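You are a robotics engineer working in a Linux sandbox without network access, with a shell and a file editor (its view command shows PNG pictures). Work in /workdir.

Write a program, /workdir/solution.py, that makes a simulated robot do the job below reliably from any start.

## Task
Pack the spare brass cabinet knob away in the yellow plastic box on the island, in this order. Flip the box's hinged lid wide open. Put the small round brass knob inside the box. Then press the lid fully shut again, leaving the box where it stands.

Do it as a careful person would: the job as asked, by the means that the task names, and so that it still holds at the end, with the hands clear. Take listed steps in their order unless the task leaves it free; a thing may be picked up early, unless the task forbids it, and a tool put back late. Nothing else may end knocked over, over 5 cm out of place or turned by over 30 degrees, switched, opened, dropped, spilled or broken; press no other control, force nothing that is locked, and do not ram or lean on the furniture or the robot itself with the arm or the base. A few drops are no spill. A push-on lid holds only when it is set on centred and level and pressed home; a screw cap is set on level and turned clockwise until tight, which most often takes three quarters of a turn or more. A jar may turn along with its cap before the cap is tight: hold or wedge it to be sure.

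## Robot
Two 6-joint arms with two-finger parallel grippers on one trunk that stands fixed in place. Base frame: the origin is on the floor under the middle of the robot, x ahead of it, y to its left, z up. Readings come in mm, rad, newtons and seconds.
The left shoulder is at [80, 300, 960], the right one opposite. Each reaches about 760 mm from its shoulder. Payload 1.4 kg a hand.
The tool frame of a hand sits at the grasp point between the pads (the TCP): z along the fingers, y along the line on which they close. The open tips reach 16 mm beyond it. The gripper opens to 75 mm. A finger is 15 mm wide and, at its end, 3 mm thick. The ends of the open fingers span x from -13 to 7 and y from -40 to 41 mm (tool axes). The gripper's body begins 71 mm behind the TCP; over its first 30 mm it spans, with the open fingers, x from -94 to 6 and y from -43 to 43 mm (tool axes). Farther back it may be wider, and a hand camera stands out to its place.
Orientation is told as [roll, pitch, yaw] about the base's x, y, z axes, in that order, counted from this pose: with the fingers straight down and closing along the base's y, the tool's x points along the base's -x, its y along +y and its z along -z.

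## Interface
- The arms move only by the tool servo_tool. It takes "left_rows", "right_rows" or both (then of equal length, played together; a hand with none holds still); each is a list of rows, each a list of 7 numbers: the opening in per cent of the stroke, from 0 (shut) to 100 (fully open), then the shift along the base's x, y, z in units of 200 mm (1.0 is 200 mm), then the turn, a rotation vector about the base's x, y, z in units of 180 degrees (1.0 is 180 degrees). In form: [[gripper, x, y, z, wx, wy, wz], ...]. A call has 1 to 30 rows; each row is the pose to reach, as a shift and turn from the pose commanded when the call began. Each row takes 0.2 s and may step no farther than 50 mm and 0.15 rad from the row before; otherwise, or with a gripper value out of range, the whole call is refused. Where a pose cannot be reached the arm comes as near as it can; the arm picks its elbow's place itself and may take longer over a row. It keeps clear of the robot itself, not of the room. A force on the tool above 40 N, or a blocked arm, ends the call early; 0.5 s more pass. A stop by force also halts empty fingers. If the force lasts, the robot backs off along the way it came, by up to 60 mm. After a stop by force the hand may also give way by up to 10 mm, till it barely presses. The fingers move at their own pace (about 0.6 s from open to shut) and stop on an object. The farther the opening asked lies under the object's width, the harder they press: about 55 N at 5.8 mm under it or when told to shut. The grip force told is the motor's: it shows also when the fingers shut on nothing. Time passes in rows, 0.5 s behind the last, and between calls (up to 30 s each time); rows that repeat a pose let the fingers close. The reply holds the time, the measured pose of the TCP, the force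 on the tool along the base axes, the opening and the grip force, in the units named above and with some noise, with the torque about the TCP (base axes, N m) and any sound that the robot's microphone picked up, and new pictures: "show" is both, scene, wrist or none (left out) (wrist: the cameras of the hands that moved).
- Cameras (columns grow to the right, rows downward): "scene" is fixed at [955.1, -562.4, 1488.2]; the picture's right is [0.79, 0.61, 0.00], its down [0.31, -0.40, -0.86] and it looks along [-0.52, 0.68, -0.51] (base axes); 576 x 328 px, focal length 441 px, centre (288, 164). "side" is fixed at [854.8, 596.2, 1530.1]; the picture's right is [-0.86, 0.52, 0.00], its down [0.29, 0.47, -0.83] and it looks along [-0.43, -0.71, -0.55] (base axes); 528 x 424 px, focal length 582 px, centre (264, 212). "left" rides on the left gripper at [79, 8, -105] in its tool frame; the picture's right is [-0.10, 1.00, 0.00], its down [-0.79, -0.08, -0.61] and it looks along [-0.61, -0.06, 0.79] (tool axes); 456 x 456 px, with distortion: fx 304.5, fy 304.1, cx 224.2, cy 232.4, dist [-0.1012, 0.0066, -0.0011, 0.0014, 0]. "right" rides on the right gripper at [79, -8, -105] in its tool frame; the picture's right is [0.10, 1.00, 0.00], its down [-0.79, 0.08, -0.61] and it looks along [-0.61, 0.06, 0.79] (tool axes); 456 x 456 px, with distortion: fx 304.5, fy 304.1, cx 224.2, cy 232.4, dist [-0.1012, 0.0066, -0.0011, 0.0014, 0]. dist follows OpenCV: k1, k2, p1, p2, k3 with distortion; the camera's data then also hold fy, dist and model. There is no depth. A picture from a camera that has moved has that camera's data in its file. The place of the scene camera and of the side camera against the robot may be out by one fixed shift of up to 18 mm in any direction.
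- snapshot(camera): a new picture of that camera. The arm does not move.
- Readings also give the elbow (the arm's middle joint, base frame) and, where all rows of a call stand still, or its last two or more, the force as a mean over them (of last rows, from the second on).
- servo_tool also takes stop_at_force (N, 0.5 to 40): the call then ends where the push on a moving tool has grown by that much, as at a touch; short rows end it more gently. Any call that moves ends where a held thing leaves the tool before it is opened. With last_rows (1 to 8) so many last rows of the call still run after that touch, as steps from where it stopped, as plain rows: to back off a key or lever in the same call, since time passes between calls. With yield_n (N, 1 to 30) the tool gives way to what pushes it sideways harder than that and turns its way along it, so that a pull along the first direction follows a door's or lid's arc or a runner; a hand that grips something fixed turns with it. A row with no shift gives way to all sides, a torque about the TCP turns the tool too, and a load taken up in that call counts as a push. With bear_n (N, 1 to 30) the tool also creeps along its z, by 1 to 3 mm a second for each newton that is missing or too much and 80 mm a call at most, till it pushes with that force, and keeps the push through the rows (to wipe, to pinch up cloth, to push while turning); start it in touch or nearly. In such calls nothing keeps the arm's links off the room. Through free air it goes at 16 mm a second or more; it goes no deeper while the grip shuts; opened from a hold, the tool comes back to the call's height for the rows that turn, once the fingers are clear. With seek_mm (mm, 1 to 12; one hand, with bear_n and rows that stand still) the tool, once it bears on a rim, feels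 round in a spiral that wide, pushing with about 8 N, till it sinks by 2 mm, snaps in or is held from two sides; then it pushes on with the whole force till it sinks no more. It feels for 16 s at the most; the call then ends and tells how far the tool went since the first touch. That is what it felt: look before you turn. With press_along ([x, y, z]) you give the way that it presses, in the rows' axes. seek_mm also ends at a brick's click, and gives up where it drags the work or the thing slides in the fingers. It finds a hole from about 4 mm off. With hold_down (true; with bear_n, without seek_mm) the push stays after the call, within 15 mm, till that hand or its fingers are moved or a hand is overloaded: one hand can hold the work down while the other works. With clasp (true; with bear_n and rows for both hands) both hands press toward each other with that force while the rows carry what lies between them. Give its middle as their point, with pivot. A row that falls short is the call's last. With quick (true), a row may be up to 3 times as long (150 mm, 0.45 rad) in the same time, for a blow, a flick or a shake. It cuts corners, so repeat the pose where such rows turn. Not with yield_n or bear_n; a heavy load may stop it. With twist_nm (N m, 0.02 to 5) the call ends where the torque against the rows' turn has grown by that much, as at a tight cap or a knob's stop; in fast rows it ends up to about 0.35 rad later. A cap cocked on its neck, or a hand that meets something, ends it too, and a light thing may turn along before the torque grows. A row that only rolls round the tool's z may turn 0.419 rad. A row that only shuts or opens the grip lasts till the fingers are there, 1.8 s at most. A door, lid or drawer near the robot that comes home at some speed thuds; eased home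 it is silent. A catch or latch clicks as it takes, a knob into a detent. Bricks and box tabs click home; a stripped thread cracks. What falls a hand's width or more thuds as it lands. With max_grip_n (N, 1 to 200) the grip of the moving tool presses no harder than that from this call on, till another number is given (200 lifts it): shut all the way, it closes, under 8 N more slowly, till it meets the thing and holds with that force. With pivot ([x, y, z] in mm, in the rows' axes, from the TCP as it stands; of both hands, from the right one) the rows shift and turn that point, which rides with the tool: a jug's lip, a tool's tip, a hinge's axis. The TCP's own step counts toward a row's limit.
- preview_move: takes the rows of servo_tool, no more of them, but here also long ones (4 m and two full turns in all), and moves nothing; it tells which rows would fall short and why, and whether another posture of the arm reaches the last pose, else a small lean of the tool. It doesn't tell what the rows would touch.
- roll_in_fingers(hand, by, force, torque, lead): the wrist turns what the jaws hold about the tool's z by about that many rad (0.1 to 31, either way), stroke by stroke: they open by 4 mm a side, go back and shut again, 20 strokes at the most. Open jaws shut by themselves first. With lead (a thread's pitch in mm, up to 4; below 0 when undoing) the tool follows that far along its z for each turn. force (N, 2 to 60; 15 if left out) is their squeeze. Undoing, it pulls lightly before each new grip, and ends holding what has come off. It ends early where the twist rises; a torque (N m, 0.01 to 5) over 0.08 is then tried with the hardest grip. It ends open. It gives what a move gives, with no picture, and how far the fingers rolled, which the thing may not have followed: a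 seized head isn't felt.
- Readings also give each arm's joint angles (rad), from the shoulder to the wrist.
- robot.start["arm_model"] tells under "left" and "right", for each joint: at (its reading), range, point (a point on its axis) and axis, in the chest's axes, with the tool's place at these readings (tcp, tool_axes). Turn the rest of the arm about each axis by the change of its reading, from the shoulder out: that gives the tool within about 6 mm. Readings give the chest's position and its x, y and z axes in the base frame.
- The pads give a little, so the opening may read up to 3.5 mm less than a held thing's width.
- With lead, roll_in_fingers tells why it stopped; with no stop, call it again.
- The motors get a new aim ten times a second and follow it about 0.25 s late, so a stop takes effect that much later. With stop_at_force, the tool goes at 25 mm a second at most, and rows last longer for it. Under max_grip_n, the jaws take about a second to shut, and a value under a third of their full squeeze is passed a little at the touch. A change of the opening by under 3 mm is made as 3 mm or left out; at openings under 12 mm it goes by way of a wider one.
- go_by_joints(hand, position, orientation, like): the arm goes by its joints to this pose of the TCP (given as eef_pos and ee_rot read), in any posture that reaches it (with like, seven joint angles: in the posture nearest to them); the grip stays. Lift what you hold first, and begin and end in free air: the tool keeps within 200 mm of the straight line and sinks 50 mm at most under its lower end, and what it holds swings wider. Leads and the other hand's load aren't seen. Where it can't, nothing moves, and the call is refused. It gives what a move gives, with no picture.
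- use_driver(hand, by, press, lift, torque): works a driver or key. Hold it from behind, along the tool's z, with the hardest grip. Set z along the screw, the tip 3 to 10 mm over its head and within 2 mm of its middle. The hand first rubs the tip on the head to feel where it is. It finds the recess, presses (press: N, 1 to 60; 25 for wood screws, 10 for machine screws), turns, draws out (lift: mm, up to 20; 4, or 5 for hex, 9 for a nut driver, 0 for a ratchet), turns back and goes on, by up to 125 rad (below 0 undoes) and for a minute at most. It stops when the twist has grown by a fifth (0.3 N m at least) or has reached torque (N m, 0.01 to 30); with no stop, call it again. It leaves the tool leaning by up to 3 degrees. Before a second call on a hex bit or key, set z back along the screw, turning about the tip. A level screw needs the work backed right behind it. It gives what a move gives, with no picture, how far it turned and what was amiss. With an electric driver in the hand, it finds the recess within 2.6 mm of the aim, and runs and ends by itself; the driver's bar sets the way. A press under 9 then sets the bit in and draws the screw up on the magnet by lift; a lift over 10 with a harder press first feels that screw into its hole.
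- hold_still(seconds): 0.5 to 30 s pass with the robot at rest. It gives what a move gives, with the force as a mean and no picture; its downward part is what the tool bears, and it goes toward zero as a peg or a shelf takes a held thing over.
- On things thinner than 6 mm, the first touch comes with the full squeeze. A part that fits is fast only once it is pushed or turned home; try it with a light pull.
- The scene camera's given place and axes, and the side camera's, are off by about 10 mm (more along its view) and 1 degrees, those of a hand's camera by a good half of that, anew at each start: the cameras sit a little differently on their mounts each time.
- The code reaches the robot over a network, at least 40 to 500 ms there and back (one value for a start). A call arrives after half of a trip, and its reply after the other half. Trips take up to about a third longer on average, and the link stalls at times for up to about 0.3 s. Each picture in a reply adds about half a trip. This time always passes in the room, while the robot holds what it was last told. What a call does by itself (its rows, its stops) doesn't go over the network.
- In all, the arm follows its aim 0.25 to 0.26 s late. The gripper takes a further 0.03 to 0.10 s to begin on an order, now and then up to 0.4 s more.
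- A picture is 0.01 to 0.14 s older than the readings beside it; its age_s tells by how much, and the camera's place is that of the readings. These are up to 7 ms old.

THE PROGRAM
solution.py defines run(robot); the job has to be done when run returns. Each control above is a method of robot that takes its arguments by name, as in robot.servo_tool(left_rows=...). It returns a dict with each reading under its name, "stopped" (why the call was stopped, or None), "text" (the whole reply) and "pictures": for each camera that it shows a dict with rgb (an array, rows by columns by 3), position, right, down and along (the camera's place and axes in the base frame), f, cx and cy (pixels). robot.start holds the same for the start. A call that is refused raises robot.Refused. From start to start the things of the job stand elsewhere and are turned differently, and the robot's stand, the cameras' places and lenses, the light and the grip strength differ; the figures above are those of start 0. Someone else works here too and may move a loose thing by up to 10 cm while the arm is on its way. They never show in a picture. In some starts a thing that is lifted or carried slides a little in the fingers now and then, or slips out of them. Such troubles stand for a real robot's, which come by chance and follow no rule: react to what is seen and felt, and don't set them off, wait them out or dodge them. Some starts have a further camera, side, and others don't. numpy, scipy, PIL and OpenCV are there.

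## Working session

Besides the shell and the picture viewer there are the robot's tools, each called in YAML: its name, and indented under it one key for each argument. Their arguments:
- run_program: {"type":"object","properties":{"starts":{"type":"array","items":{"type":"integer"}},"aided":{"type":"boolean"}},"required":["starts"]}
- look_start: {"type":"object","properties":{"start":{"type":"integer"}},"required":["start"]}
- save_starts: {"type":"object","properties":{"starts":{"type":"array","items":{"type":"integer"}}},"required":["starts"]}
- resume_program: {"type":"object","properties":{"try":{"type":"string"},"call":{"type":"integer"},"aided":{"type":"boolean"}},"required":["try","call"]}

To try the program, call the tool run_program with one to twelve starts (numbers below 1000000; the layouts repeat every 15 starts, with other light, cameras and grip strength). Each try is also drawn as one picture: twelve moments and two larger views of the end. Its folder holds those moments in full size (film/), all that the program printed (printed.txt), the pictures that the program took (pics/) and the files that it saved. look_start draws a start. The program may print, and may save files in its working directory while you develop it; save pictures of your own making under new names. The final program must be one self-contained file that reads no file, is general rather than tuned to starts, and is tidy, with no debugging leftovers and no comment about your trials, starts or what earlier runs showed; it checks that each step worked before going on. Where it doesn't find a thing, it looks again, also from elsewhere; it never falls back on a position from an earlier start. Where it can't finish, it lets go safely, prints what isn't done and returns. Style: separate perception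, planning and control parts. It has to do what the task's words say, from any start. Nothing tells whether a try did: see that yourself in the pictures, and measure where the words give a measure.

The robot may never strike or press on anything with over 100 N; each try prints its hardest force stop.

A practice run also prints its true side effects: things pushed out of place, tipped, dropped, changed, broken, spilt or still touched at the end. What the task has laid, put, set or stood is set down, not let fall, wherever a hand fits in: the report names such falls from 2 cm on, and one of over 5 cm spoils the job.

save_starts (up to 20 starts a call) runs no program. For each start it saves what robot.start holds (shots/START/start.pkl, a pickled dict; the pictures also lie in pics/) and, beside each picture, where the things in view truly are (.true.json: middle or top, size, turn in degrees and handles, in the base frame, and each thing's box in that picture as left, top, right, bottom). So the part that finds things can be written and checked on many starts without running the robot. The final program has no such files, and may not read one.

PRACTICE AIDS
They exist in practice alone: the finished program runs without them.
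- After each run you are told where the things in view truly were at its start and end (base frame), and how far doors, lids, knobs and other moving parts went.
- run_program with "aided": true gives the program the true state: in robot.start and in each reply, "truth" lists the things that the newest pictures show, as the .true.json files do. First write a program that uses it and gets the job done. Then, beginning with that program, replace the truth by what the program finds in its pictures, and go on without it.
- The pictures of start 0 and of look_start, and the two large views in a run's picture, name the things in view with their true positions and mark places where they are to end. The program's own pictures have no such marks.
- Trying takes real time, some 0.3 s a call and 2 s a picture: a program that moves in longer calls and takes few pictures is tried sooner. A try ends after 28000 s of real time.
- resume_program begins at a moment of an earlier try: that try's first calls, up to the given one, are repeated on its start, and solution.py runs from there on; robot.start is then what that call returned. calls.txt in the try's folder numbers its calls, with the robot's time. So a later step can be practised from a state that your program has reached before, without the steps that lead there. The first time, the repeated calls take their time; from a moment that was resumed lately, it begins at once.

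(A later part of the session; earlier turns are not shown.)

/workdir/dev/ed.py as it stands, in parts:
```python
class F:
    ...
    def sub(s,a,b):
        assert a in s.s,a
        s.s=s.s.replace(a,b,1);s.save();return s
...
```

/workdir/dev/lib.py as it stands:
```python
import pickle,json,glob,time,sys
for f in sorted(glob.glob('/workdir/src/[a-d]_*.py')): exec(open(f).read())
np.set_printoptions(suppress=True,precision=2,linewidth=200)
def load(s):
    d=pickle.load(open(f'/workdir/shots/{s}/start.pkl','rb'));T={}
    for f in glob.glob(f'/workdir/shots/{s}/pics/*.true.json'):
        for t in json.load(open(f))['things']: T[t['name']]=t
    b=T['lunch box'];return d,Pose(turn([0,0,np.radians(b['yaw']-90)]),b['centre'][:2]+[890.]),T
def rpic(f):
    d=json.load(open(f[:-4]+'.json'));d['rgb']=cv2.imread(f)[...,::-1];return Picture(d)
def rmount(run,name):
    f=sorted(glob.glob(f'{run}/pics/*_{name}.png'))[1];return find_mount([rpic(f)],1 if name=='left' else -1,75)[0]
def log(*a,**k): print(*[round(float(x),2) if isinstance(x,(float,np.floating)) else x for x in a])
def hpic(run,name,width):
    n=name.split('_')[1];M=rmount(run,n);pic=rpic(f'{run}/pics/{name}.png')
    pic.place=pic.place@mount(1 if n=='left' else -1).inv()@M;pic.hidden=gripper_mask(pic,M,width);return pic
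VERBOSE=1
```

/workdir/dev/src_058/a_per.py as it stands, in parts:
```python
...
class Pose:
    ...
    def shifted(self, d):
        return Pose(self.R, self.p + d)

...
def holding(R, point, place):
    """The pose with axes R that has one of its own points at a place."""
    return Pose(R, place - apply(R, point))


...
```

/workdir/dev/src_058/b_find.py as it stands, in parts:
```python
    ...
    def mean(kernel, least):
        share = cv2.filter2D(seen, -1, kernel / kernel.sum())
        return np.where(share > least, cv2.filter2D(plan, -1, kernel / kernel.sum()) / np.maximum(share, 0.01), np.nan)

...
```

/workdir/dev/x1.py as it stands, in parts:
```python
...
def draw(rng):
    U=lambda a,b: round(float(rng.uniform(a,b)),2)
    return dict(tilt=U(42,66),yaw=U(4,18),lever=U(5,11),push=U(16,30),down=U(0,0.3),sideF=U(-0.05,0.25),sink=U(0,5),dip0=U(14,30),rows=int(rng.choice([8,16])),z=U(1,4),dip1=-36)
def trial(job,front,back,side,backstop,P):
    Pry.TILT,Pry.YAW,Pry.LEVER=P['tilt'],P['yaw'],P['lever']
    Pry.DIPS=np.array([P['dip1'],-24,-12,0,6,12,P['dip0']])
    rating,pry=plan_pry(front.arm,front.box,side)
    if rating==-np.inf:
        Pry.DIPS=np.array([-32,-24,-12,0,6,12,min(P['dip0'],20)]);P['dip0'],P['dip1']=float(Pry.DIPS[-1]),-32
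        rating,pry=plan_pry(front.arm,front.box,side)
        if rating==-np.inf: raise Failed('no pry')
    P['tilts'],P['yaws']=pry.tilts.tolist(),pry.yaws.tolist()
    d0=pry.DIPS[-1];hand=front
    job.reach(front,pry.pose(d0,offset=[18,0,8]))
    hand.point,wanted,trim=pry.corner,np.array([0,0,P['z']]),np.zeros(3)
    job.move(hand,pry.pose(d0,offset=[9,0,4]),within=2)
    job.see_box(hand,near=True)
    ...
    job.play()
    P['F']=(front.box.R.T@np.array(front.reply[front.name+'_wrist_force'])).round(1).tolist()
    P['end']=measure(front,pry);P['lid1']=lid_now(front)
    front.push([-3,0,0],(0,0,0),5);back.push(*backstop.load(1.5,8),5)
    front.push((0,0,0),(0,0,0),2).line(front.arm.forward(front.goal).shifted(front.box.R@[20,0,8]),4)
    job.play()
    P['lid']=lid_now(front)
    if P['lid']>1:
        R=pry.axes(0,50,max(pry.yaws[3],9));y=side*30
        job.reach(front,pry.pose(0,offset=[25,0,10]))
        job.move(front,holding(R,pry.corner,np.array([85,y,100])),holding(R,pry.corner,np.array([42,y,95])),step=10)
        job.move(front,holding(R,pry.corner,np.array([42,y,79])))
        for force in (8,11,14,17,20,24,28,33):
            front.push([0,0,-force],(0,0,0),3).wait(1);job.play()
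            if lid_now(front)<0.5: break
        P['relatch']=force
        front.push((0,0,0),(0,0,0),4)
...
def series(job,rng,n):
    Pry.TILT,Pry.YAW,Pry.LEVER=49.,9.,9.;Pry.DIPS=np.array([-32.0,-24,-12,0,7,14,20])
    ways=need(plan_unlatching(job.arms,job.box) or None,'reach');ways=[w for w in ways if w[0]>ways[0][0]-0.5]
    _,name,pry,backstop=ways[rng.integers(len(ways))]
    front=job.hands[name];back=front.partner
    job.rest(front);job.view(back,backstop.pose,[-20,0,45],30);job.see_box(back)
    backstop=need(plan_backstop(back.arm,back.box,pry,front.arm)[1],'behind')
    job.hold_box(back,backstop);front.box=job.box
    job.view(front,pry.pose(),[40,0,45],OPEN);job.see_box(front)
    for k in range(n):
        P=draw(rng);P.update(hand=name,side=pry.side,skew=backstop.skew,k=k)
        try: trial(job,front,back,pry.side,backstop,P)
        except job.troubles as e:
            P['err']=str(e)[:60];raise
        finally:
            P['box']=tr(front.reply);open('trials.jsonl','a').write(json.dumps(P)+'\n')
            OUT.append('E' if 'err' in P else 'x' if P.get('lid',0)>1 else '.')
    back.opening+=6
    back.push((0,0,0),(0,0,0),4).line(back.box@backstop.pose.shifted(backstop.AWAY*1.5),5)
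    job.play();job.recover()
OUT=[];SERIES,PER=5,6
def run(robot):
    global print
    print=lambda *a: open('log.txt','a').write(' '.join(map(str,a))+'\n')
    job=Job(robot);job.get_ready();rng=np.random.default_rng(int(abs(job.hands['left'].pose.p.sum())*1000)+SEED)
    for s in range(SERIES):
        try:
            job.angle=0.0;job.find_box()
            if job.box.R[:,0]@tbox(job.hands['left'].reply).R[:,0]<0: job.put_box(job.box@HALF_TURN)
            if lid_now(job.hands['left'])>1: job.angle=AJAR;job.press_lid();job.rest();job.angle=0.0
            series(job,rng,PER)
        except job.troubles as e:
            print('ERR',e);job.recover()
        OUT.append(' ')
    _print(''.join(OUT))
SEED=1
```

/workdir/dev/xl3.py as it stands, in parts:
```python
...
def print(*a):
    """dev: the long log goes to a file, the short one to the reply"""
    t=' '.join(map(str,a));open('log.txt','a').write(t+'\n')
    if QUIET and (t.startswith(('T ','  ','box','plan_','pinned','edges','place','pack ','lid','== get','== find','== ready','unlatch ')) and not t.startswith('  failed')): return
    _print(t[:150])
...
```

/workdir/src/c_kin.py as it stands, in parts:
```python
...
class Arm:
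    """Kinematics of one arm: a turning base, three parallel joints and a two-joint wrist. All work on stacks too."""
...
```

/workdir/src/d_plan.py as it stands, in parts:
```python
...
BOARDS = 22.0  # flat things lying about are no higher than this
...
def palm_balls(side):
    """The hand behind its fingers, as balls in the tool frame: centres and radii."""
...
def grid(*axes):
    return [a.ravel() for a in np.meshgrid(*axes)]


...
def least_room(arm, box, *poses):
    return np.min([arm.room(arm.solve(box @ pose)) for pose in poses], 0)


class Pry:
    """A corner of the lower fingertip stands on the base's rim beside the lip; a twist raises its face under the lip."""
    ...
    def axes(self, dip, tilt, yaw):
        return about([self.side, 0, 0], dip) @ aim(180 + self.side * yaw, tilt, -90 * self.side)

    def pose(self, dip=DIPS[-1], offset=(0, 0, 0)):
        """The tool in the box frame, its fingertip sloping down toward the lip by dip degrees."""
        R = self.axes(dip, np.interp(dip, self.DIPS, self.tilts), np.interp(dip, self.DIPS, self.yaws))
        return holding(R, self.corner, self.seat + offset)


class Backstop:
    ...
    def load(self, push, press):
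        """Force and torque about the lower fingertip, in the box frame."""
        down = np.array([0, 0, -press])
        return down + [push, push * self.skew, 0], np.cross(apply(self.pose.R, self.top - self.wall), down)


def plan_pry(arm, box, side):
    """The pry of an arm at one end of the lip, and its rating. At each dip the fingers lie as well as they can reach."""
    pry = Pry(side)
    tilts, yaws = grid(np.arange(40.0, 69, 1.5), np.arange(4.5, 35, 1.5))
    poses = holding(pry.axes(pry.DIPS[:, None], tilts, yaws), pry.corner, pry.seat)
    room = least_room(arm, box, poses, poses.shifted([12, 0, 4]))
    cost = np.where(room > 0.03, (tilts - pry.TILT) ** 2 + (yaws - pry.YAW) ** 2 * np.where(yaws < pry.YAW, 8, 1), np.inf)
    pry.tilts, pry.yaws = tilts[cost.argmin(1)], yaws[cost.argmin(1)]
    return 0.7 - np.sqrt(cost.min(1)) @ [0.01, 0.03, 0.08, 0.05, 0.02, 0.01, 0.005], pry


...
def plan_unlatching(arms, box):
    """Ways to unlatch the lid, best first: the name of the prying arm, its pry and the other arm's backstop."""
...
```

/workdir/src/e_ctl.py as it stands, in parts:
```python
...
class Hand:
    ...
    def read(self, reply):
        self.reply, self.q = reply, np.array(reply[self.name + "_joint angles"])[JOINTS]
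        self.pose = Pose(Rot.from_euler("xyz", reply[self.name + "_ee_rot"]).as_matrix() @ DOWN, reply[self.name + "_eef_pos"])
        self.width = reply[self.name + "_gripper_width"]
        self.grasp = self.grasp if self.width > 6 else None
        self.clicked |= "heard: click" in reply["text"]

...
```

run_program:
  starts: [18,19,23,26,27,21]
  aided: true

```text
start 18: the program ran to its end; ended at 426 s after 210 calls; force stops 1, the hardest at 40 N; side effects: none; picture: runs/062_start18/film.png
truly, at the start (base frame, mm): lunch box lid middle [493.0, 148.0, 957.0], turned to -0.0 degrees (shut 0.0, open 105.0); brass cabinet knob middle [545.0, -100.0, 903.0], turned 18.0 degrees; lunch box middle [493.0, 145.0, 911.0], turned 173.0 degrees; shelf edge with loose banding middle [710.0, 350.0, 899.0], turned 90.0 degrees; undrilled drawer front middle [740.0, -320.0, 899.0], turned 88.0 degrees
truly, at the end (base frame, mm): lunch box lid middle [473.0, 182.0, 957.0], turned to -0.0 degrees (shut 0.0, open 105.0); brass cabinet knob middle [545.0, -100.0, 903.0], turned 18.0 degrees; lunch box middle [472.0, 180.0, 912.0], turned 149.0 degrees; shelf edge with loose banding middle [710.0, 350.0, 899.0], turned 90.0 degrees; undrilled drawer front middle [740.0, -320.0, 899.0], turned 88.0 degrees
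truly, parts that move: lunch box lid turns from 0 (shut) to 105 (open) degrees: -0 at the start, -0 to 19.4 on the way, -0 at the end
xE xx.xE

start 19: the program ran to its end; ended at 850 s after 421 calls; force stops 1, the hardest at 40 N; side effects: none; picture: runs/062_start19/film.png
truly, at the start (base frame, mm): lunch box lid middle [440.0, -27.0, 957.0], turned to -0.0 degrees (shut 0.0, open 105.0); brass cabinet knob middle [570.0, -206.0, 903.0], turned 2.0 degrees; lunch box middle [440.0, -30.0, 911.0], turned 170.0 degrees; shelf edge with loose banding middle [710.0, 350.0, 899.0], turned 90.0 degrees; undrilled drawer front middle [740.0, -320.0, 899.0], turned 88.0 degrees
truly, at the end (base frame, mm): lunch box lid middle [449.0, -15.0, 960.0], turned to 2.6 degrees (shut 0.0, open 105.0); brass cabinet knob middle [570.0, -206.0, 903.0], turned 2.0 degrees; lunch box middle [448.0, -16.0, 912.0], turned 144.0 degrees; shelf edge with loose banding middle [710.0, 350.0, 899.0], turned 90.0 degrees; undrilled drawer front middle [740.0, -320.0, 899.0], turned 88.0 degrees
truly, parts that move: lunch box lid turns from 0 (shut) to 105 (open) degrees: -0 at the start, -0 to 40.8 on the way, 2.6 at the end
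xxE .x.... ...E E ..E

start 23: the program ran to its end; ended at 420 s after 212 calls; force stops 0; side effects: lunch box was pushed out of place; picture: runs/062_start23/film.png
truly, at the start (base frame, mm): lunch box lid middle [455.0, -11.0, 957.0], turned to -0.0 degrees (shut 0.0, open 105.0); brass cabinet knob middle [513.0, -233.0, 903.0], turned 25.0 degrees; lunch box middle [454.0, -8.0, 911.0], turned 21.0 degrees; shelf edge with loose banding middle [710.0, 350.0, 899.0], turned 90.0 degrees; undrilled drawer front middle [740.0, -320.0, 899.0], turned 88.0 degrees
truly, at the end (base frame, mm): lunch box lid middle [449.0, -64.0, 957.0], turned to -0.0 degrees (shut 0.0, open 105.0); brass cabinet knob middle [513.0, -233.0, 903.0], turned 25.0 degrees; lunch box middle [448.0, -62.0, 912.0], turned 33.0 degrees; shelf edge with loose banding middle [710.0, 350.0, 899.0], turned 90.0 degrees; undrilled drawer front middle [740.0, -320.0, 899.0], turned 88.0 degrees
truly, parts that move: lunch box lid turns from 0 (shut) to 105 (open) degrees: -0 at the start, -0 to 11.5 on the way, -0 at the end
E E xE E

start 26: the program ran to its end; ended at 937 s after 416 calls; force stops 1, the hardest at 40 N; side effects: lunch box was pushed out of place; picture: runs/062_start26/film.png
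truly, at the start (base frame, mm): lunch box lid middle [517.0, -65.0, 957.0], turned to -0.0 degrees (shut 0.0, open 105.0); brass cabinet knob middle [567.0, -279.0, 903.0], turned -124.0 degrees; lunch box middle [516.0, -68.0, 911.0], turned 165.0 degrees; shelf edge with loose banding middle [710.0, 350.0, 899.0], turned 90.0 degrees; undrilled drawer front middle [740.0, -320.0, 899.0], turned 88.0 degrees
truly, at the end (base frame, mm): lunch box lid middle [549.0, -13.0, 957.0], turned to -0.0 degrees (shut 0.0, open 105.0); brass cabinet knob middle [567.0, -279.0, 903.0], turned -124.0 degrees; lunch box middle [549.0, -16.0, 912.0], turned 177.0 degrees; shelf edge with loose banding middle [710.0, 350.0, 899.0], turned 90.0 degrees; undrilled drawer front middle [740.0, -320.0, 899.0], turned 88.0 degrees
truly, parts that move: lunch box lid turns from 0 (shut) to 105 (open) degrees: -0 at the start, -0 to 8.2 on the way, -0 at the end
.x.E x.xE xE xE xE

start 27: the program ran to its end; ended at 517 s after 264 calls; force stops 2, the hardest at 40 N; side effects: none; picture: runs/062_start27/film.png
truly, at the start (base frame, mm): lunch box lid middle [519.0, -78.0, 957.0], turned to -0.0 degrees (shut 0.0, open 105.0); brass cabinet knob middle [451.0, -317.0, 903.0], turned 156.0 degrees; lunch box middle [519.0, -75.0, 911.0], turned 9.0 degrees; shelf edge with loose banding middle [710.0, 300.0, 899.0], turned 90.0 degrees; undrilled drawer front middle [740.0, -370.0, 899.0], turned 88.0 degrees
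truly, at the end (base frame, mm): lunch box lid middle [542.0, -91.0, 957.0], turned to -0.0 degrees (shut 0.0, open 105.0); brass cabinet knob middle [451.0, -317.0, 903.0], turned 156.0 degrees; lunch box middle [541.0, -88.0, 912.0], turned 26.0 degrees; shelf edge with loose banding middle [710.0, 300.0, 899.0], turned 90.0 degrees; undrilled drawer front middle [740.0, -370.0, 899.0], turned 88.0 degrees
truly, parts that move: lunch box lid turns from 0 (shut) to 105 (open) degrees: -0 at the start, -0 to 5.9 on the way, -0 at the end
xxxE ..xE xE

start 21: the program ran to its end; ended at 466 s after 207 calls; force stops 1, the hardest at 40 N; side effects: lunch box was pushed out of place; picture: runs/062_start21/film.png
truly, at the start (base frame, mm): lunch box lid middle [514.0, 68.0, 957.0], turned to -0.0 degrees (shut 0.0, open 105.0); brass cabinet knob middle [486.0, -128.0, 903.0], turned 54.0 degrees; lunch box middle [515.0, 65.0, 911.0], turned -163.0 degrees; shelf edge with loose banding middle [710.0, 300.0, 899.0], turned 90.0 degrees; undrilled drawer front middle [740.0, -370.0, 899.0], turned 88.0 degrees
truly, at the end (base frame, mm): lunch box lid middle [520.0, 201.0, 960.0], turned to 2.6 degrees (shut 0.0, open 105.0); brass cabinet knob middle [486.0, -128.0, 903.0], turned 54.0 degrees; lunch box middle [521.0, 200.0, 912.0], turned -136.0 degrees; shelf edge with loose banding middle [710.0, 300.0, 899.0], turned 90.0 degrees; undrilled drawer front middle [740.0, -370.0, 899.0], turned 88.0 degrees
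truly, parts that move: lunch box lid turns from 0 (shut) to 105 (open) degrees: -0 at the start, -0 to 37.1 on the way, 2.6 at the end
xE xE E E E
```

```bash
cd /workdir && cat > dev/tv.py <<'EOF'
import sys,json,glob
for f in sorted(sum((glob.glob(f'/workdir/runs/{r}*/trials.jsonl') for r in sys.argv[1:]),[])):
    print(f.split('/')[-2])
    for l in open(f):
        P=json.loads(l);g=P.get
        print(f"{P['hand'][0]}{P['side']:+d} t{g('tilts',[0]*7)[2]:.0f} y{g('yaws',[0]*7)[2]:.0f} p{P['push']:.0f} d{P['down']:.1f} s{P['sideF']:.1f} k{P['sink']:.0f} n{P['rows']}",' '.join('%.0f'%v for v in g('land') or []),'>',' '.join('%.0f'%v for v in g('end') or []),'L',g('lid1'),g('relatch',''),g('err','')[:25],P['box'].split('lid')[0][5:].split('knob')[0])
EOF
python3 dev/tv.py 062
```

```text
062_start18
l+1 t58 y8 p21 d0.3 s-0.0 k2 n8 0 7 1 21 55 13 > -7 2 -6 6 68 -34 L 3.1 8   0,3,1 -1d 
l+1 t44 y12 p30 d0.2 s-0.1 k1 n8 1 6 2 30 46 17 > -74 80 10 16 68 -6 L 9.7  stopped in row 5 (right h  -12,39,1 8d 
l+1 t64 y14 p25 d0.3 s-0.0 k5 n8 0 7 2 22 62 25 > -7 5 -2 13 77 -34 L 2.3 8   -13,42,1 9d 
l+1 t66 y9 p23 d0.1 s-0.0 k2 n16 -0 8 2 21 62 25 > -7 5 -4 8 75 -34 L 2.6 8   -14,43,1 9d 
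l+1 t48 y8 p26 d0.2 s0.2 k2 n16 0 8 2 27 49 25 > 1 10 3 11 61 -40 L -0.0    -8,39,1 3d 
l+1 t55 y16 p30 d0.3 s0.2 k0 n8 0 9 2 24 54 23 >  L 4.8 8   -20,43,1 -7d 
l+1 t50 y8 p23 d0.2 s-0.0 k2 n16 2 -23 -7 25 54 6 >  L None  stopped in row 9 (left ha  -21,35,1 -24d 
062_start19
l+1 t64 y12 p29 d0.2 s0.1 k0 n16 0 10 2 13 62 15 > -6 7 -4 12 75 -36 L 2.4 20   0,0,1 -1d 
l+1 t52 y10 p28 d0.1 s-0.0 k4 n8 2 7 -0 11 51 16 >  L 40.7 28   7,8,1 -23d 
l+1 t48 y15 p30 d0.0 s0.2 k1 n8  >  L None  the box is not where it w  2,-7,0 -17d 
l+1 t56 y8 p25 d0.1 s0.2 k0 n16 1 8 4 26 60 16 > 1 5 -8 10 65 -38 L 0.0    5,-5,1 -20d 
l+1 t48 y16 p28 d0.2 s-0.1 k4 n16 1 5 3 33 52 21 > -14 7 -6 15 62 -28 L 5.3 24   -1,-1,1 -19d 
l+1 t55 y10 p21 d0.1 s0.1 k2 n16 0 9 4 29 59 17 > -2 -1 12 5 66 -40 L -0.0    -1,-1,1 -19d 
l+1 t54 y10 p19 d0.2 s0.2 k5 n8 -0 11 4 27 56 19 > 0 11 -1 10 65 -36 L 0.0    0,-3,1 -20d 
l+1 t61 y16 p26 d0.1 s0.1 k0 n8 1 10 3 32 55 25 > -3 4 20 14 76 -39 L -0.0    -1,-2,1 -19d 
l+1 t56 y9 p21 d0.2 s0.2 k2 n8 1 8 4 27 61 18 > -1 4 -20 4 63 -35 L -0.0    0,0,1 -19d 
l+1 t54 y6 p27 d0.1 s0.2 k3 n16 0 8 3 26 56 16 > -1 -1 -14 5 62 -38 L -0.0    -2,2,1 -17d 
l+1 t56 y14 p26 d0.0 s0.1 k5 n16 1 10 4 30 57 24 > -4 -1 24 11 72 -41 L -0.0    -2,2,1 -17d 
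l+1 t58 y6 p17 d0.2 s0.0 k4 n8 1 7 2 23 59 14 > -2 14 -23 3 63 -32 L -0.0    -2,3,1 -17d 
l+1 t64 y14 p25 d0.2 s0.0 k1 n8 1 7 1 28 59 23 > -6 7 -5 13 77 -34 L 2.5 33 no relatch  -1,-2,1 -21d 
l+1 t50 y10 p29 d0.1 s0.1 k2 n16 0 5 2 30 58 17 >  L None  stopped in row 16 (right   1,6,1 -23d 
l+1 t52 y15 p17 d0.3 s0.2 k1 n16 1 10 2 34 56 16 > -1 3 -16 3 61 -36 L -0.0    8,14,1 -24d 
l+1 t42 y15 p18 d0.1 s0.1 k3 n16 1 6 2 35 58 16 > -1 6 -12 6 53 -31 L 0.0    8,14,1 -24d 
l+1 t60 y18 p30 d0.0 s-0.0 k1 n8 1 7 2 33 58 14 > -5 4 -3 17 73 -32 L 3.0 33 no relatch  8,13,1 -26d 
062_start21
l+1 t44 y14 p27 d0.0 s0.1 k5 n16 3 7 3 14 43 21 >  L 9.4 11   19,61,1 22d 
l+1 t58 y16 p20 d0.1 s-0.0 k4 n8  >  L None  the box is not where it w  27,52,1 27d 
l+1 t62 y8 p21 d0.1 s0.0 k4 n8 -0 9 4 8 62 29 > -8 8 -6 9 75 -35 L 3.3 8   27,52,1 27d 
l+1 t54 y8 p28 d0.1 s0.1 k4 n8 0 9 0 8 53 19 >  L None  stopped in row 9 (right h  23,57,1 26d 
l+1 t50 y6 p24 d0.2 s-0.1 k5 n16 2 9 1 7 50 16 >  L 9.1  stopped in row 4 (left ha  25,127,1 35d 
l+1 t44 y14 p20 d0.3 s0.2 k3 n16 -0 10 2 14 45 27 >  L None  stopped in row 13 (left h  21,131,1 33d 
l+1 t61 y14 p22 d0.3 s0.2 k0 n8 -0 9 3 14 58 23 >  L None  stopped in row 17 (right   14,137,1 30d 
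062_start23
r-1 t58 y8 p21 d0.3 s-0.0 k2 n8 1 6 2 19 59 13 > -6 5 -8 9 70 -35 L 3.6 33 no relatch  3,6,1 7d 
r-1 t44 y12 p30 d0.2 s-0.1 k1 n8 1 5 -0 34 50 17 > -13 17 -8 12 59 -27 L 5.6  stopped in row 12 (left h  12,-49,1 3d 
r-1 t62 y15 p25 d0.3 s-0.0 k5 n8 1 5 1 34 56 23 > -4 2 -5 15 77 -34 L 2.5 17   11,-49,1 3d 
r-1 t62 y15 p23 d0.1 s-0.0 k2 n16 1 7 0 34 56 23 > 1 2 -7 9 74 -35 L -0.0  stopped in row 5 (left ha  11,-52,1 3d 
r-1 t48 y8 p26 d0.2 s0.2 k2 n16 1 5 5 34 53 24 >  L 8.2  stopped in row 6 (left ha  -5,-55,1 13d 
062_start26
l+1 t46 y15 p19 d0.2 s0.1 k2 n16 2 4 14 24 53 15 > -1 -6 13 15 66 -38 L -0.0    0,0,1 0d 
l+1 t62 y10 p29 d0.2 s0.1 k1 n8 1 7 2 19 63 21 > -6 4 -4 10 74 -34 L 3.0 17   6,-3,1 -2d 
l+1 t50 y9 p27 d0.1 s0.2 k4 n8 -8 56 -18 16 59 29 > -71 126 -47 3 71 -27 L 0.0    14,26,1 20d 
l+1 t52 y9 p17 d0.1 s0.1 k3 n8  >  L None  the box is not where it w  46,17,4 14d t2 
l+1 t50 y6 p27 d0.3 s0.2 k3 n8 1 9 1 14 55 15 > -8 1 -7 6 63 -36 L 3.9 17   43,22,1 14d 
l+1 t46 y10 p18 d0.3 s0.1 k4 n8 0 11 4 20 50 19 > -0 10 -9 10 61 -35 L 0.0    42,22,1 14d 
l+1 t64 y4 p20 d0.0 s0.1 k5 n16 0 11 2 6 65 17 > -8 7 -4 3 73 -34 L 3.2 17   43,21,1 15d 
l+1 t52 y8 p21 d0.1 s0.2 k1 n8 0 6 1 17 58 26 > -12 -2 2 10 66 -38 L 8.2  stopped in row 8 (right h  41,28,1 13d 
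l+1 t66 y4 p29 d0.2 s0.1 k2 n8 0 8 3 11 66 29 > -8 5 -5 4 74 -34 L 3.5 11   38,33,1 15d 
l+1 t46 y18 p22 d0.2 s0.0 k0 n16 -1 24 -14 17 47 22 >  L None  the wrist is at its stop  38,33,1 15d 
l+1 t55 y14 p24 d0.3 s0.0 k2 n16 0 6 -2 18 57 28 > -5 6 -5 15 71 -34 L 3.1 11   36,44,1 13d 
l+1 t60 y10 p18 d0.2 s-0.0 k0 n16 0 11 -2 15 61 28 > -4 8 -3 11 73 -34 L 2.4  stopped in row 4 (left ha  36,44,1 12d 
l+1 t50 y16 p18 d0.1 s0.1 k2 n16 0 9 2 22 52 26 > -19 14 -2 15 68 -33 L 6.8 14   33,52,1 13d 
l+1 t46 y8 p24 d0.3 s0.2 k4 n8  >  L None  the wrist is at its stop  33,52,1 12d 
062_start27
r-1 t55 y10 p19 d0.1 s-0.1 k5 n16 -0 10 -1 20 56 18 > -6 7 -6 12 71 -34 L 2.7 11   0,-1,1 0d 
r-1 t46 y6 p27 d0.3 s-0.0 k2 n16 -0 8 0 22 49 17 > -4 8 -8 8 62 -35 L 3.1 8   1,-1,1 1d 
r-1 t52 y8 p24 d0.3 s0.1 k0 n16 1 9 4 17 53 14 > -5 6 -3 7 62 -34 L 3.0 8   1,-2,1 4d 
r-1 t50 y10 p23 d0.2 s-0.1 k1 n16  >  L None  the wrist is at its stop  1,-2,1 4d 
r-1 t54 y9 p22 d0.2 s0.1 k1 n16 -1 10 3 20 56 14 > -4 15 -26 8 63 -30 L -0.0    11,-22,1 -2d 
r-1 t48 y14 p16 d0.2 s0.1 k1 n8 0 12 3 29 52 27 > 0 11 -1 13 63 -34 L -0.0    11,-21,1 -2d 
r-1 t54 y14 p25 d0.2 s0.2 k3 n16 -1 9 2 20 54 16 >  L 5.9 11   14,-22,1 3d 
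r-1 t44 y16 p17 d0.2 s0.1 k0 n16  >  L None  the wrist is at its stop  15,-21,1 4d 
r-1 t50 y10 p26 d0.1 s0.2 k4 n8 0 7 2 35 53 21 >  L 3.3 8   19,-16,1 15d 
r-1 t43 y15 p27 d0.1 s0.1 k4 n8  >  L None  the wrist is at its stop  21,-13,1 17d 
```

```bash
cd /workdir && cat dev/ed.py && python3 - <<'EOF'
import sys;sys.path.insert(0,'dev')
from ed import F
f=F('d_plan.py')
f.sub("""    tilts, yaws = grid(np.arange(40.0, 69, 1.5), np.arange(4.5, 35, 1.5))
    poses = holding(pry.axes(pry.DIPS[:, None], tilts, yaws), pry.corner, pry.seat)
    room = least_room(arm, box, poses, poses.shifted([12, 0, 4]))
    cost = np.where(room > 0.03, ""","""    tilts, yaws = grid(np.arange(46.0, 80, 1.5), np.arange(3, 35, 1.5))
    poses = holding(pry.axes(pry.DIPS[:, None], tilts, yaws), pry.corner, pry.seat)
    room, (palm, radii) = least_room(arm, box, poses, poses.shifted([12, 0, 4])), palm_balls(arm.side)
    low = ((poses @ palm)[..., 2] - radii).min(-1)
    cost = np.where((room > 0.03) & (low > BOARDS + 6), """)
s=open('dev/x1.py').read()
s=s.replace("return dict(tilt=U(42,66),yaw=U(4,18),lever=U(5,11),push=U(16,30),down=U(0,0.3),sideF=U(-0.05,0.25),sink=U(0,5),dip0=U(14,30),rows=int(rng.choice([8,16])),z=U(1,4),dip1=-36)",
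"return dict(tilt=U(58,77),yaw=U(3,14),lever=U(6,11),push=U(17,27),down=U(0.05,0.3),sideF=0,sink=U(0,4),dip0=U(6,22),rows=int(rng.choice([8,14])),z=U(0.5,3.5),dip1=U(-38,-26))")
s=s.replace("np.array([P['dip1'],-24,-12,0,6,12,P['dip0']])","np.array([P['dip1'],-22,-12,-5,0,4,P['dip0']])").replace("np.array([-32,-24,-12,0,6,12,min(P['dip0'],20)])","np.array([-28,-22,-12,-5,0,4,min(P['dip0'],14)])").replace("float(Pry.DIPS[-1]),-32","float(Pry.DIPS[-1]),-28")
s=s.replace("Pry.TILT,Pry.YAW,Pry.LEVER=49.,9.,9.;Pry.DIPS=np.array([-32.0,-24,-12,0,7,14,20])","Pry.TILT,Pry.YAW,Pry.LEVER=66.,8.,8.;Pry.DIPS=np.array([-32.0,-24,-12,0,5,10,15])")
s=s.replace("int(abs(job.hands['left'].pose.p.sum())*1000)+SEED","int(np.asarray(robot.start['pictures']['scene']['rgb']).sum())+SEED").replace("SERIES,PER=5,6","SERIES,PER=2,7")
s=s.replace("R=pry.axes(0,50,max(pry.yaws[3],9));y=side*30","R=pry.axes(0,min(pry.tilts[4],58),max(pry.yaws[4],9));y=side*30")
open('dev/x1.py','w').write(s)
EOF
cat dev/s15.py; cat > dev/s15.py <<'EOF'
exec(open('/workdir/dev/lib.py').read())
Pry.TILT,Pry.YAW,Pry.LEVER=66.,8.,8.;Pry.DIPS=np.array([-32.0,-24,-12,0,5,10,15])
for s in range(15):
    d,box,T=load(s);arms={n:Arm(d,n) for n in('left','right')}
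    for r,name,pry,b in plan_unlatching(arms,box)[:2]:
        print(s,'%.2f'%r,name[0],pry.side,' '.join('%.0f/%.0f'%a for a in zip(pry.tilts,pry.yaws)),b.note[:34])
EOF
python3 dev/s15.py; sh dev/mk.sh x1
```

```text
class F:
    def __init__(s,f): s.f='/workdir/src/'+f;s.s=open(s.f).read()
    def sub(s,a,b):
        assert a in s.s,a
        s.s=s.s.replace(a,b,1);s.save();return s
    def cut(s,a,b,new):
        i=s.s.index(a);j=s.s.index(b,i+1) if b else len(s.s)
        s.s=s.s[:i]+new+s.s[j:];s.save();return s
    def save(s): open(s.f,'w').write(s.s)
exec(open('/workdir/dev/lib.py').read())
np.set_printoptions(precision=2)
for s in map(int,sys.argv[1:]) if sys.argv[1:] else range(15):
    d,box,T=load(s);arms={n:Arm(d,n) for n in ('left','right')};t=time.time()
    W=plan_unlatching(arms,box)
    o=f'{s} '
    for r,n,p,b in W[:3]:
        q=arms[n].solve(box@p.pose());o+=f'| {r:.2f} {n[0]} {p.side:+d} t{p.tilts[3]:.0f},{p.tilts[-1]:.0f} y{p.yaws[3]:.0f},{p.yaws[-1]:.0f} q3 {q[2]:.2f} q4 {q[3]:.2f} '
    print(o,W and W[0][3].note[:20])
0 0.50 l 1 66/9 66/9 66/9 66/9 66/9 66/9 66/9 room 0.38 spare 35 lead 127 gap 48
1 0.59 r -1 66/9 66/9 66/9 66/9 66/8 70/6 76/4 room 0.34 spare 62 lead 74 gap 45 
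1 0.20 r 1 66/9 66/9 66/9 66/9 66/9 66/9 66/9 room 0.36 spare 41 lead 105 gap 20
2 0.82 l 1 66/9 66/9 66/9 66/9 66/9 66/9 66/9 room 0.55 spare 54 lead 50 gap 40 
3 0.31 l 1 66/9 66/9 66/9 66/14 66/16 66/18 66/21 room 0.79 spare 107 lead 44 gap 46
4 0.92 l 1 66/9 66/9 66/9 66/9 66/9 66/9 66/9 room 0.52 spare 222 lead 26 gap 65
5 0.70 r -1 66/9 66/9 66/9 66/9 66/9 66/9 66/9 room 0.45 spare 43 lead 82 gap 47 
5 0.23 r 1 66/9 66/9 66/9 66/8 72/8 76/8 79/4 room 0.36 spare 33 lead 106 gap 39
6 0.75 l 1 66/9 66/9 66/9 66/9 66/9 66/9 66/9 room 0.37 spare 59 lead 65 gap 46 
7 0.34 l 1 66/9 66/9 66/9 66/9 66/9 66/9 66/9 room 0.47 spare 43 lead 162 gap 57
8 0.61 r -1 66/9 66/9 66/9 64/10 66/14 66/16 66/18 room 0.83 spare 230 lead 21 gap 48
9 0.66 r -1 66/9 66/9 66/9 66/9 66/9 66/9 66/9 room 0.37 spare 40 lead 89 gap 52 
9 0.23 r 1 66/9 66/9 66/9 66/9 66/9 66/9 66/9 room 0.38 spare 39 lead 142 gap 31
10 0.67 r -1 66/9 66/9 66/9 66/9 66/9 66/9 67/8 room 0.40 spare 65 lead 86 gap 47 
10 0.13 r 1 66/9 66/9 66/9 66/9 66/9 66/9 66/9 room 0.31 spare 35 lead 126 gap 20
11 0.75 l 1 66/9 66/9 66/9 66/9 66/10 68/12 70/14 room 0.67 spare 179 lead 41 gap 40
12 0.61 r -1 66/9 66/9 66/9 66/10 66/12 66/15 68/16 room 0.67 spare 108 lead 45 gap 42
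13 0.21 l 1 66/9 66/9 66/9 66/9 66/9 66/9 66/9 room 0.17 spare 24 lead 139 gap 63
14 0.75 r -1 66/9 66/9 66/9 66/9 66/9 66/9 66/9 room 0.40 spare 82 lead 67 gap 51 
14 0.68 r 1 66/9 66/9 66/9 66/9 66/9 66/9 66/9 room 0.36 spare 39 lead 81 gap 40 
```

run_program:
  starts: [18,19,23,26,27,21,30,28,16,20]
  aided: true

```text
start 18: the program ran to its end; ended at 562 s after 289 calls; force stops 0; side effects: none; picture: runs/063_start18/film.png
truly, at the start (base frame, mm): lunch box lid middle [493.0, 148.0, 957.0], turned to -0.0 degrees (shut 0.0, open 105.0); brass cabinet knob middle [545.0, -100.0, 903.0], turned 18.0 degrees; lunch box middle [493.0, 145.0, 911.0], turned 173.0 degrees; shelf edge with loose banding middle [710.0, 350.0, 899.0], turned 90.0 degrees; undrilled drawer front middle [740.0, -320.0, 899.0], turned 88.0 degrees
truly, at the end (base frame, mm): lunch box lid middle [487.0, 160.0, 957.0], turned to -0.0 degrees (shut 0.0, open 105.0); brass cabinet knob middle [545.0, -100.0, 903.0], turned 18.0 degrees; lunch box middle [487.0, 158.0, 912.0], turned 170.0 degrees; shelf edge with loose banding middle [710.0, 350.0, 899.0], turned 90.0 degrees; undrilled drawer front middle [740.0, -320.0, 899.0], turned 88.0 degrees
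truly, parts that move: lunch box lid turns from 0 (shut) to 105 (open) degrees: -0 at the start, -0 to 3 on the way, -0 at the end
....x.x x.x.xx.

start 19: the program ran to its end; ended at 188 s after 106 calls; force stops 2, the hardest at 40 N; side effects: none; picture: runs/063_start19/film.png
truly, at the start (base frame, mm): lunch box lid middle [440.0, -27.0, 957.0], turned to -0.0 degrees (shut 0.0, open 105.0); brass cabinet knob middle [570.0, -206.0, 903.0], turned 2.0 degrees; lunch box middle [440.0, -30.0, 911.0], turned 170.0 degrees; shelf edge with loose banding middle [710.0, 350.0, 899.0], turned 90.0 degrees; undrilled drawer front middle [740.0, -320.0, 899.0], turned 88.0 degrees
truly, at the end (base frame, mm): lunch box lid middle [444.0, -6.0, 960.0], turned to 2.6 degrees (shut 0.0, open 105.0); brass cabinet knob middle [570.0, -206.0, 903.0], turned 2.0 degrees; lunch box middle [443.0, -7.0, 911.0], turned 160.0 degrees; shelf edge with loose banding middle [710.0, 350.0, 899.0], turned 90.0 degrees; undrilled drawer front middle [740.0, -320.0, 899.0], turned 88.0 degrees
truly, parts that move: lunch box lid turns from 0 (shut) to 105 (open) degrees: -0 at the start, -0 to 22.3 on the way, 2.6 at the end
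.E E

start 23: the program ran to its end; ended at 130 s after 64 calls; force stops 1, the hardest at 40 N; side effects: lunch box was pushed out of place; picture: runs/063_start23/film.png
truly, at the start (base frame, mm): lunch box lid middle [455.0, -11.0, 957.0], turned to -0.0 degrees (shut 0.0, open 105.0); brass cabinet knob middle [513.0, -233.0, 903.0], turned 25.0 degrees; lunch box middle [454.0, -8.0, 911.0], turned 21.0 degrees; shelf edge with loose banding middle [710.0, 350.0, 899.0], turned 90.0 degrees; undrilled drawer front middle [740.0, -320.0, 899.0], turned 88.0 degrees
truly, at the end (base frame, mm): lunch box lid middle [474.0, -63.0, 957.0], turned to -0.0 degrees (shut 0.0, open 105.0); brass cabinet knob middle [513.0, -233.0, 903.0], turned 25.0 degrees; lunch box middle [474.0, -61.0, 912.0], turned 3.0 degrees; shelf edge with loose banding middle [710.0, 350.0, 899.0], turned 90.0 degrees; undrilled drawer front middle [740.0, -320.0, 899.0], turned 88.0 degrees
truly, parts that move: lunch box lid turns from 0 (shut) to 105 (open) degrees: -0 at the start, -0 to 11.1 on the way, -0 at the end
E

start 26: the program ran to its end; ended at 201 s after 85 calls; force stops 1, the hardest at 40 N; side effects: none; picture: runs/063_start26/film.png
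truly, at the start (base frame, mm): lunch box lid middle [517.0, -65.0, 957.0], turned to -0.0 degrees (shut 0.0, open 105.0); brass cabinet knob middle [567.0, -279.0, 903.0], turned -124.0 degrees; lunch box middle [516.0, -68.0, 911.0], turned 165.0 degrees; shelf edge with loose banding middle [710.0, 350.0, 899.0], turned 90.0 degrees; undrilled drawer front middle [740.0, -320.0, 899.0], turned 88.0 degrees
truly, at the end (base frame, mm): lunch box lid middle [494.0, -30.0, 957.0], turned to -0.0 degrees (shut 0.0, open 105.0); brass cabinet knob middle [567.0, -279.0, 903.0], turned -124.0 degrees; lunch box middle [494.0, -32.0, 912.0], turned 166.0 degrees; shelf edge with loose banding middle [710.0, 350.0, 899.0], turned 90.0 degrees; undrilled drawer front middle [740.0, -320.0, 899.0], turned 88.0 degrees
truly, parts that move: lunch box lid turns from 0 (shut) to 105 (open) degrees: -0 at the start, -0 to 2.6 on the way, -0 at the end
xE

start 27: the program ran to its end; ended at 537 s after 299 calls; force stops 0; side effects: none; picture: runs/063_start27/film.png
truly, at the start (base frame, mm): lunch box lid middle [519.0, -78.0, 957.0], turned to -0.0 degrees (shut 0.0, open 105.0); brass cabinet knob middle [451.0, -317.0, 903.0], turned 156.0 degrees; lunch box middle [519.0, -75.0, 911.0], turned 9.0 degrees; shelf edge with loose banding middle [710.0, 300.0, 899.0], turned 90.0 degrees; undrilled drawer front middle [740.0, -370.0, 899.0], turned 88.0 degrees
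truly, at the end (base frame, mm): lunch box lid middle [532.0, -110.0, 957.0], turned to -0.0 degrees (shut 0.0, open 105.0); brass cabinet knob middle [451.0, -317.0, 903.0], turned 156.0 degrees; lunch box middle [531.0, -107.0, 912.0], turned 11.0 degrees; undrilled drawer front middle [740.0, -370.0, 899.0], turned 88.0 degrees; shelf edge with loose banding middle [710.0, 300.0, 899.0], turned 90.0 degrees
truly, parts that move: lunch box lid turns from 0 (shut) to 105 (open) degrees: -0 at the start, -0 to 9.8 on the way, -0 at the end
.x...E ....E

start 21: the program ran to its end; ended at 555 s after 274 calls; force stops 1, the hardest at 40 N; side effects: lunch box was pushed out of place; picture: runs/063_start21/film.png
truly, at the start (base frame, mm): lunch box lid middle [514.0, 68.0, 957.0], turned to -0.0 degrees (shut 0.0, open 105.0); brass cabinet knob middle [486.0, -128.0, 903.0], turned 54.0 degrees; lunch box middle [515.0, 65.0, 911.0], turned -163.0 degrees; shelf edge with loose banding middle [710.0, 300.0, 899.0], turned 90.0 degrees; undrilled drawer front middle [740.0, -370.0, 899.0], turned 88.0 degrees
truly, at the end (base frame, mm): lunch box lid middle [484.0, 169.0, 960.0], turned to 2.6 degrees (shut 0.0, open 105.0); brass cabinet knob middle [486.0, -128.0, 903.0], turned 54.0 degrees; lunch box middle [483.0, 167.0, 912.0], turned 165.0 degrees; shelf edge with loose banding middle [710.0, 300.0, 899.0], turned 90.0 degrees; undrilled drawer front middle [740.0, -370.0, 899.0], turned 88.0 degrees
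truly, parts that move: lunch box lid turns from 0 (shut) to 105 (open) degrees: -0 at the start, -0 to 24.5 on the way, 2.6 at the end
xxx.xxx xx.E

start 30: the program ran to its end; ended at 92 s after 44 calls; force stops 1, the hardest at 40 N; side effects: none; picture: runs/063_start30/film.png
truly, at the start (base frame, mm): lunch box lid middle [599.0, 82.0, 957.0], turned to -0.0 degrees (shut 0.0, open 105.0); brass cabinet knob middle [683.0, -89.0, 903.0], turned 7.0 degrees; lunch box middle [601.0, 80.0, 911.0], turned -143.0 degrees; shelf edge with loose banding middle [810.0, 350.0, 899.0], turned 90.0 degrees; undrilled drawer front middle [840.0, -320.0, 899.0], turned 88.0 degrees
truly, at the end (base frame, mm): lunch box lid middle [591.0, 84.0, 957.0], turned to -0.0 degrees (shut 0.0, open 105.0); brass cabinet knob middle [683.0, -89.0, 903.0], turned 7.0 degrees; lunch box middle [593.0, 82.0, 911.0], turned -145.0 degrees
truly, parts that move: lunch box lid turns from 0 (shut) to 105 (open) degrees: -0 at the start, -0 to 2.6 on the way, -0 at the end
E

start 28: the program ran to its end; ended at 153 s after 81 calls; force stops 0; side effects: none; picture: runs/063_start28/film.png
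truly, at the start (base frame, mm): lunch box lid middle [589.0, 83.0, 957.0], turned to -0.0 degrees (shut 0.0, open 105.0); brass cabinet knob middle [652.0, -89.0, 903.0], turned -84.0 degrees; lunch box middle [591.0, 82.0, 911.0], turned -117.0 degrees; shelf edge with loose banding middle [810.0, 350.0, 899.0], turned 90.0 degrees; undrilled drawer front middle [840.0, -320.0, 899.0], turned 88.0 degrees
truly, at the end (base frame, mm): lunch box lid middle [566.0, 88.0, 960.0], turned to 2.6 degrees (shut 0.0, open 105.0); brass cabinet knob middle [652.0, -89.0, 903.0], turned -84.0 degrees; lunch box middle [567.0, 87.0, 912.0], turned -123.0 degrees
truly, parts that move: lunch box lid turns from 0 (shut) to 105 (open) degrees: -0 at the start, -0 to 2.6 on the way, 2.6 at the end
E E

start 16: the program ran to its end; ended at 122 s after 58 calls; force stops 1, the hardest at 40 N; side effects: none; picture: runs/063_start16/film.png
truly, at the start (base frame, mm): lunch box lid middle [487.0, 127.0, 957.0], turned to -0.0 degrees (shut 0.0, open 105.0); brass cabinet knob middle [563.0, -275.0, 903.0], turned 121.0 degrees; lunch box middle [489.0, 128.0, 911.0], turned -68.0 degrees; shelf edge with loose banding middle [710.0, 350.0, 899.0], turned 90.0 degrees; undrilled drawer front middle [740.0, -320.0, 899.0], turned 88.0 degrees
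truly, at the end (base frame, mm): lunch box lid middle [472.0, 129.0, 957.0], turned to -0.0 degrees (shut 0.0, open 105.0); brass cabinet knob middle [563.0, -275.0, 903.0], turned 121.0 degrees; lunch box middle [475.0, 130.0, 912.0], turned -72.0 degrees; undrilled drawer front middle [740.0, -320.0, 899.0], turned 88.0 degrees; shelf edge with loose banding middle [710.0, 350.0, 899.0], turned 90.0 degrees
truly, parts that move: lunch box lid turns from 0 (shut) to 105 (open) degrees: -0 at the start, -0 to 2.6 on the way, -0 at the end
E

start 20: the program ran to its end; ended at 177 s after 81 calls; force stops 0; side effects: none; picture: runs/063_start20/film.png
truly, at the start (base frame, mm): lunch box lid middle [535.0, 6.0, 957.0], turned to -0.0 degrees (shut 0.0, open 105.0); brass cabinet knob middle [534.0, -195.0, 903.0], turned -131.0 degrees; lunch box middle [536.0, 8.0, 911.0], turned -32.0 degrees
truly, at the end (base frame, mm): lunch box lid middle [525.0, -17.0, 957.0], turned to -0.0 degrees (shut 0.0, open 105.0); brass cabinet knob middle [534.0, -195.0, 903.0], turned -131.0 degrees; lunch box middle [526.0, -15.0, 912.0], turned -29.0 degrees; shelf edge with loose banding middle [760.0, 350.0, 899.0], turned 90.0 degrees
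truly, parts that move: lunch box lid turns from 0 (shut) to 105 (open) degrees: -0 at the start, -0 to 5.6 on the way, -0 at the end
E E
```

```bash
cd /workdir && cat > dev/tv.py <<'EOF'
import sys,json,glob,numpy as np
A=[]
for f in sorted(sum((glob.glob(f'/workdir/runs/{r}*/trials.jsonl') for r in sys.argv[1:]),[])):
    for l in open(f):
        P=json.loads(l);P['run']=f.split('/')[-2][9:];A.append(P)
def line(P):
    g=P.get
    print(P['run'],f"{P['hand'][0]}{P['side']:+d} t{g('tilts',[0]*7)[2]:.0f} y{g('yaws',[0]*7)[2]:.0f} p{P['push']:.0f} d{P['down']:.1f} k{P['sink']:.0f} n{P['rows']} e{P['dip1']:.0f}",' '.join('%.0f'%v for v in g('land') or []),'>',' '.join('%.0f'%v for v in g('end') or []),'L',g('lid1'),g('err','')[:25])
for P in A:
    if (P.get('lid1') or 0)<1 or P['lid1']>8: line(P)
D=[P for P in A if 'lid1' in P and P.get('land')]
ok=np.array([max(P['lid1'],P.get('lid',0))>1 for P in D]);print(len(D),ok.mean())
V=dict(tilt=lambda P:P['tilts'][2],yaw=lambda P:P['yaws'][2],push=lambda P:P['push'],down=lambda P:P['down'],sink=lambda P:P['sink'],rows=lambda P:P['rows']+P['z']*.01,dip0=lambda P:P['dip0'],dip1=lambda P:P['dip1'],y=lambda P:P['land'][1],z=lambda P:P['land'][2],yaw0=lambda P:P['land'][3])
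for k,f in V.items():
    v=np.array([f(P) for P in D]);o=np.argsort(v)
    print(k,' '.join('%.1f:%.0f%%'%(v[i].mean(),100*ok[i].mean()) for i in np.array_split(o,4)))
EOF
python3 dev/tv.py 063
```

```text
18 l+1 t72 y14 p18 d0.1 k1 n14 e-36 0 8 2 21 71 11 > 1 8 -6 7 76 -35 L -0.0 
18 l+1 t67 y12 p21 d0.2 k1 n14 e-33 0 8 1 21 69 12 > 1 8 -6 4 72 -32 L -0.0 
18 l+1 t64 y12 p23 d0.2 k4 n14 e-27 0 10 3 21 63 15 > 0 13 -1 12 72 -26 L 0.0 
18 l+1 t67 y10 p21 d0.1 k3 n8 e-38 0 9 2 20 67 12 > 1 8 -6 4 75 -38 L -0.0 
18 l+1 t60 y6 p20 d0.3 k2 n14 e-37 1 8 1 20 58 10 > -3 23 -26 4 65 -30 L -0.0 
18 l+1 t67 y14 p22 d0.1 k1 n14 e-28 0 9 2 24 66 14 > -1 11 7 12 76 -27 L -0.0 
18 l+1 t68 y15 p23 d0.1 k1 n14 e-31 0 12 1 24 66 16 > -3 11 17 17 83 -29 L -0.0 
18 l+1 t66 y14 p19 d0.1 k0 n8 e-36 0 12 1 24 66 12 > -2 10 10 7 75 -36 L -0.0 
19 l+1 t64 y4 p19 d0.2 k1 n14 e-31 -0 14 4 7 65 19 > -2 19 12 6 70 -31 L -0.0 
19 l+1 t76 y12 p20 d0.3 k1 n8 e-33 0 8 1 13 73 18 >  L None stopped in row 9 (left ha
19 l+1 t60 y8 p26 d0.2 k3 n14 e-34 2 8 1 9 59 9 >  L None stopped in row 17 (right 
20 r-1 t72 y14 p18 d0.1 k2 n8 e-28 -0 9 2 14 69 12 > -1 9 -5 8 78 -26 L 0.0 stopped in row 11 (left h
21 l+1 t74 y12 p22 d0.3 k0 n14 e-31 0 8 2 12 72 20 > -0 14 -0 11 82 -29 L 0.0 
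21 l+1 t68 y10 p19 d0.2 k3 n14 e-30 0 10 -0 11 67 10 > -0 13 -0 10 76 -28 L 0.0 
21 l+1 t67 y9 p22 d0.1 k4 n8 e-29 0 9 3 10 65 21 >  L None stopped in row 15 (right 
27 r-1 t70 y9 p23 d0.2 k2 n8 e-28 -1 11 -2 11 69 6 > -0 13 -0 10 76 -27 L 0.0 
27 r-1 t72 y6 p25 d0.2 k0 n8 e-32 -1 11 3 15 72 8 > -2 14 8 8 80 -31 L -0.0 
27 r-1 t67 y4 p18 d0.2 k3 n14 e-37 -0 9 -0 13 66 8 > -4 18 -28 3 71 -32 L -0.0 
27 r-1 t72 y12 p21 d0.1 k0 n14 e-36 -1 10 3 18 67 17 > -0 12 -0 12 81 -33 L -0.0 
27 r-1 t73 y16 p26 d0.2 k2 n14 e-27 -0 10 -2 23 73 9 > -5 23 -37 4 72 -19 L -0.0 
27 r-1 t70 y16 p25 d0.2 k3 n8 e-35 -0 9 2 26 71 15 > -0 13 -0 9 78 -33 L 0.0 
27 r-1 t70 y12 p22 d0.3 k4 n14 e-34 -0 10 0 20 71 10 > -0 12 -0 11 81 -31 L 0.0 
27 r-1 t72 y14 p24 d0.1 k2 n14 e-34 -0 11 3 23 71 19 > -4 13 17 13 84 -33 L -0.0 
28 l+1 t64 y8 p17 d0.2 k3 n14 e-29 1 8 0 8 62 8 >  L None stopped in row 21 (right 
28 l+1 t64 y12 p22 d0.1 k3 n8 e-35 0 7 2 12 61 18 >  L None stopped in row 15 (right 
30 l+1 t62 y9 p19 d0.1 k2 n8 e-31 0 9 1 9 61 9 >  L None stopped in row 15 (right 
42 0.5238095238095238
tilt 61.7:73% 66.6:55% 69.5:40% 72.5:40%
yaw 5.5:64% 10.9:45% 12.8:60% 14.4:40%
push 18.6:45% 21.4:36% 23.5:50% 25.8:80%
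down 0.1:64% 0.1:55% 0.2:60% 0.3:30%
sink 0.5:45% 1.4:55% 2.5:50% 3.5:60%
rows 8.0:55% 10.2:73% 14.0:20% 14.0:60%
dip0 7.9:45% 12.1:36% 16.2:60% 19.8:70%
dip1 -36.2:36% -33.4:73% -30.5:40% -27.4:60%
y 7.3:91% 8.5:55% 9.6:40% 11.5:20%
z -0.2:45% 1.3:55% 1.9:70% 2.8:40%
yaw0 7.8:73% 14.2:55% 20.9:40% 23.9:40%
```

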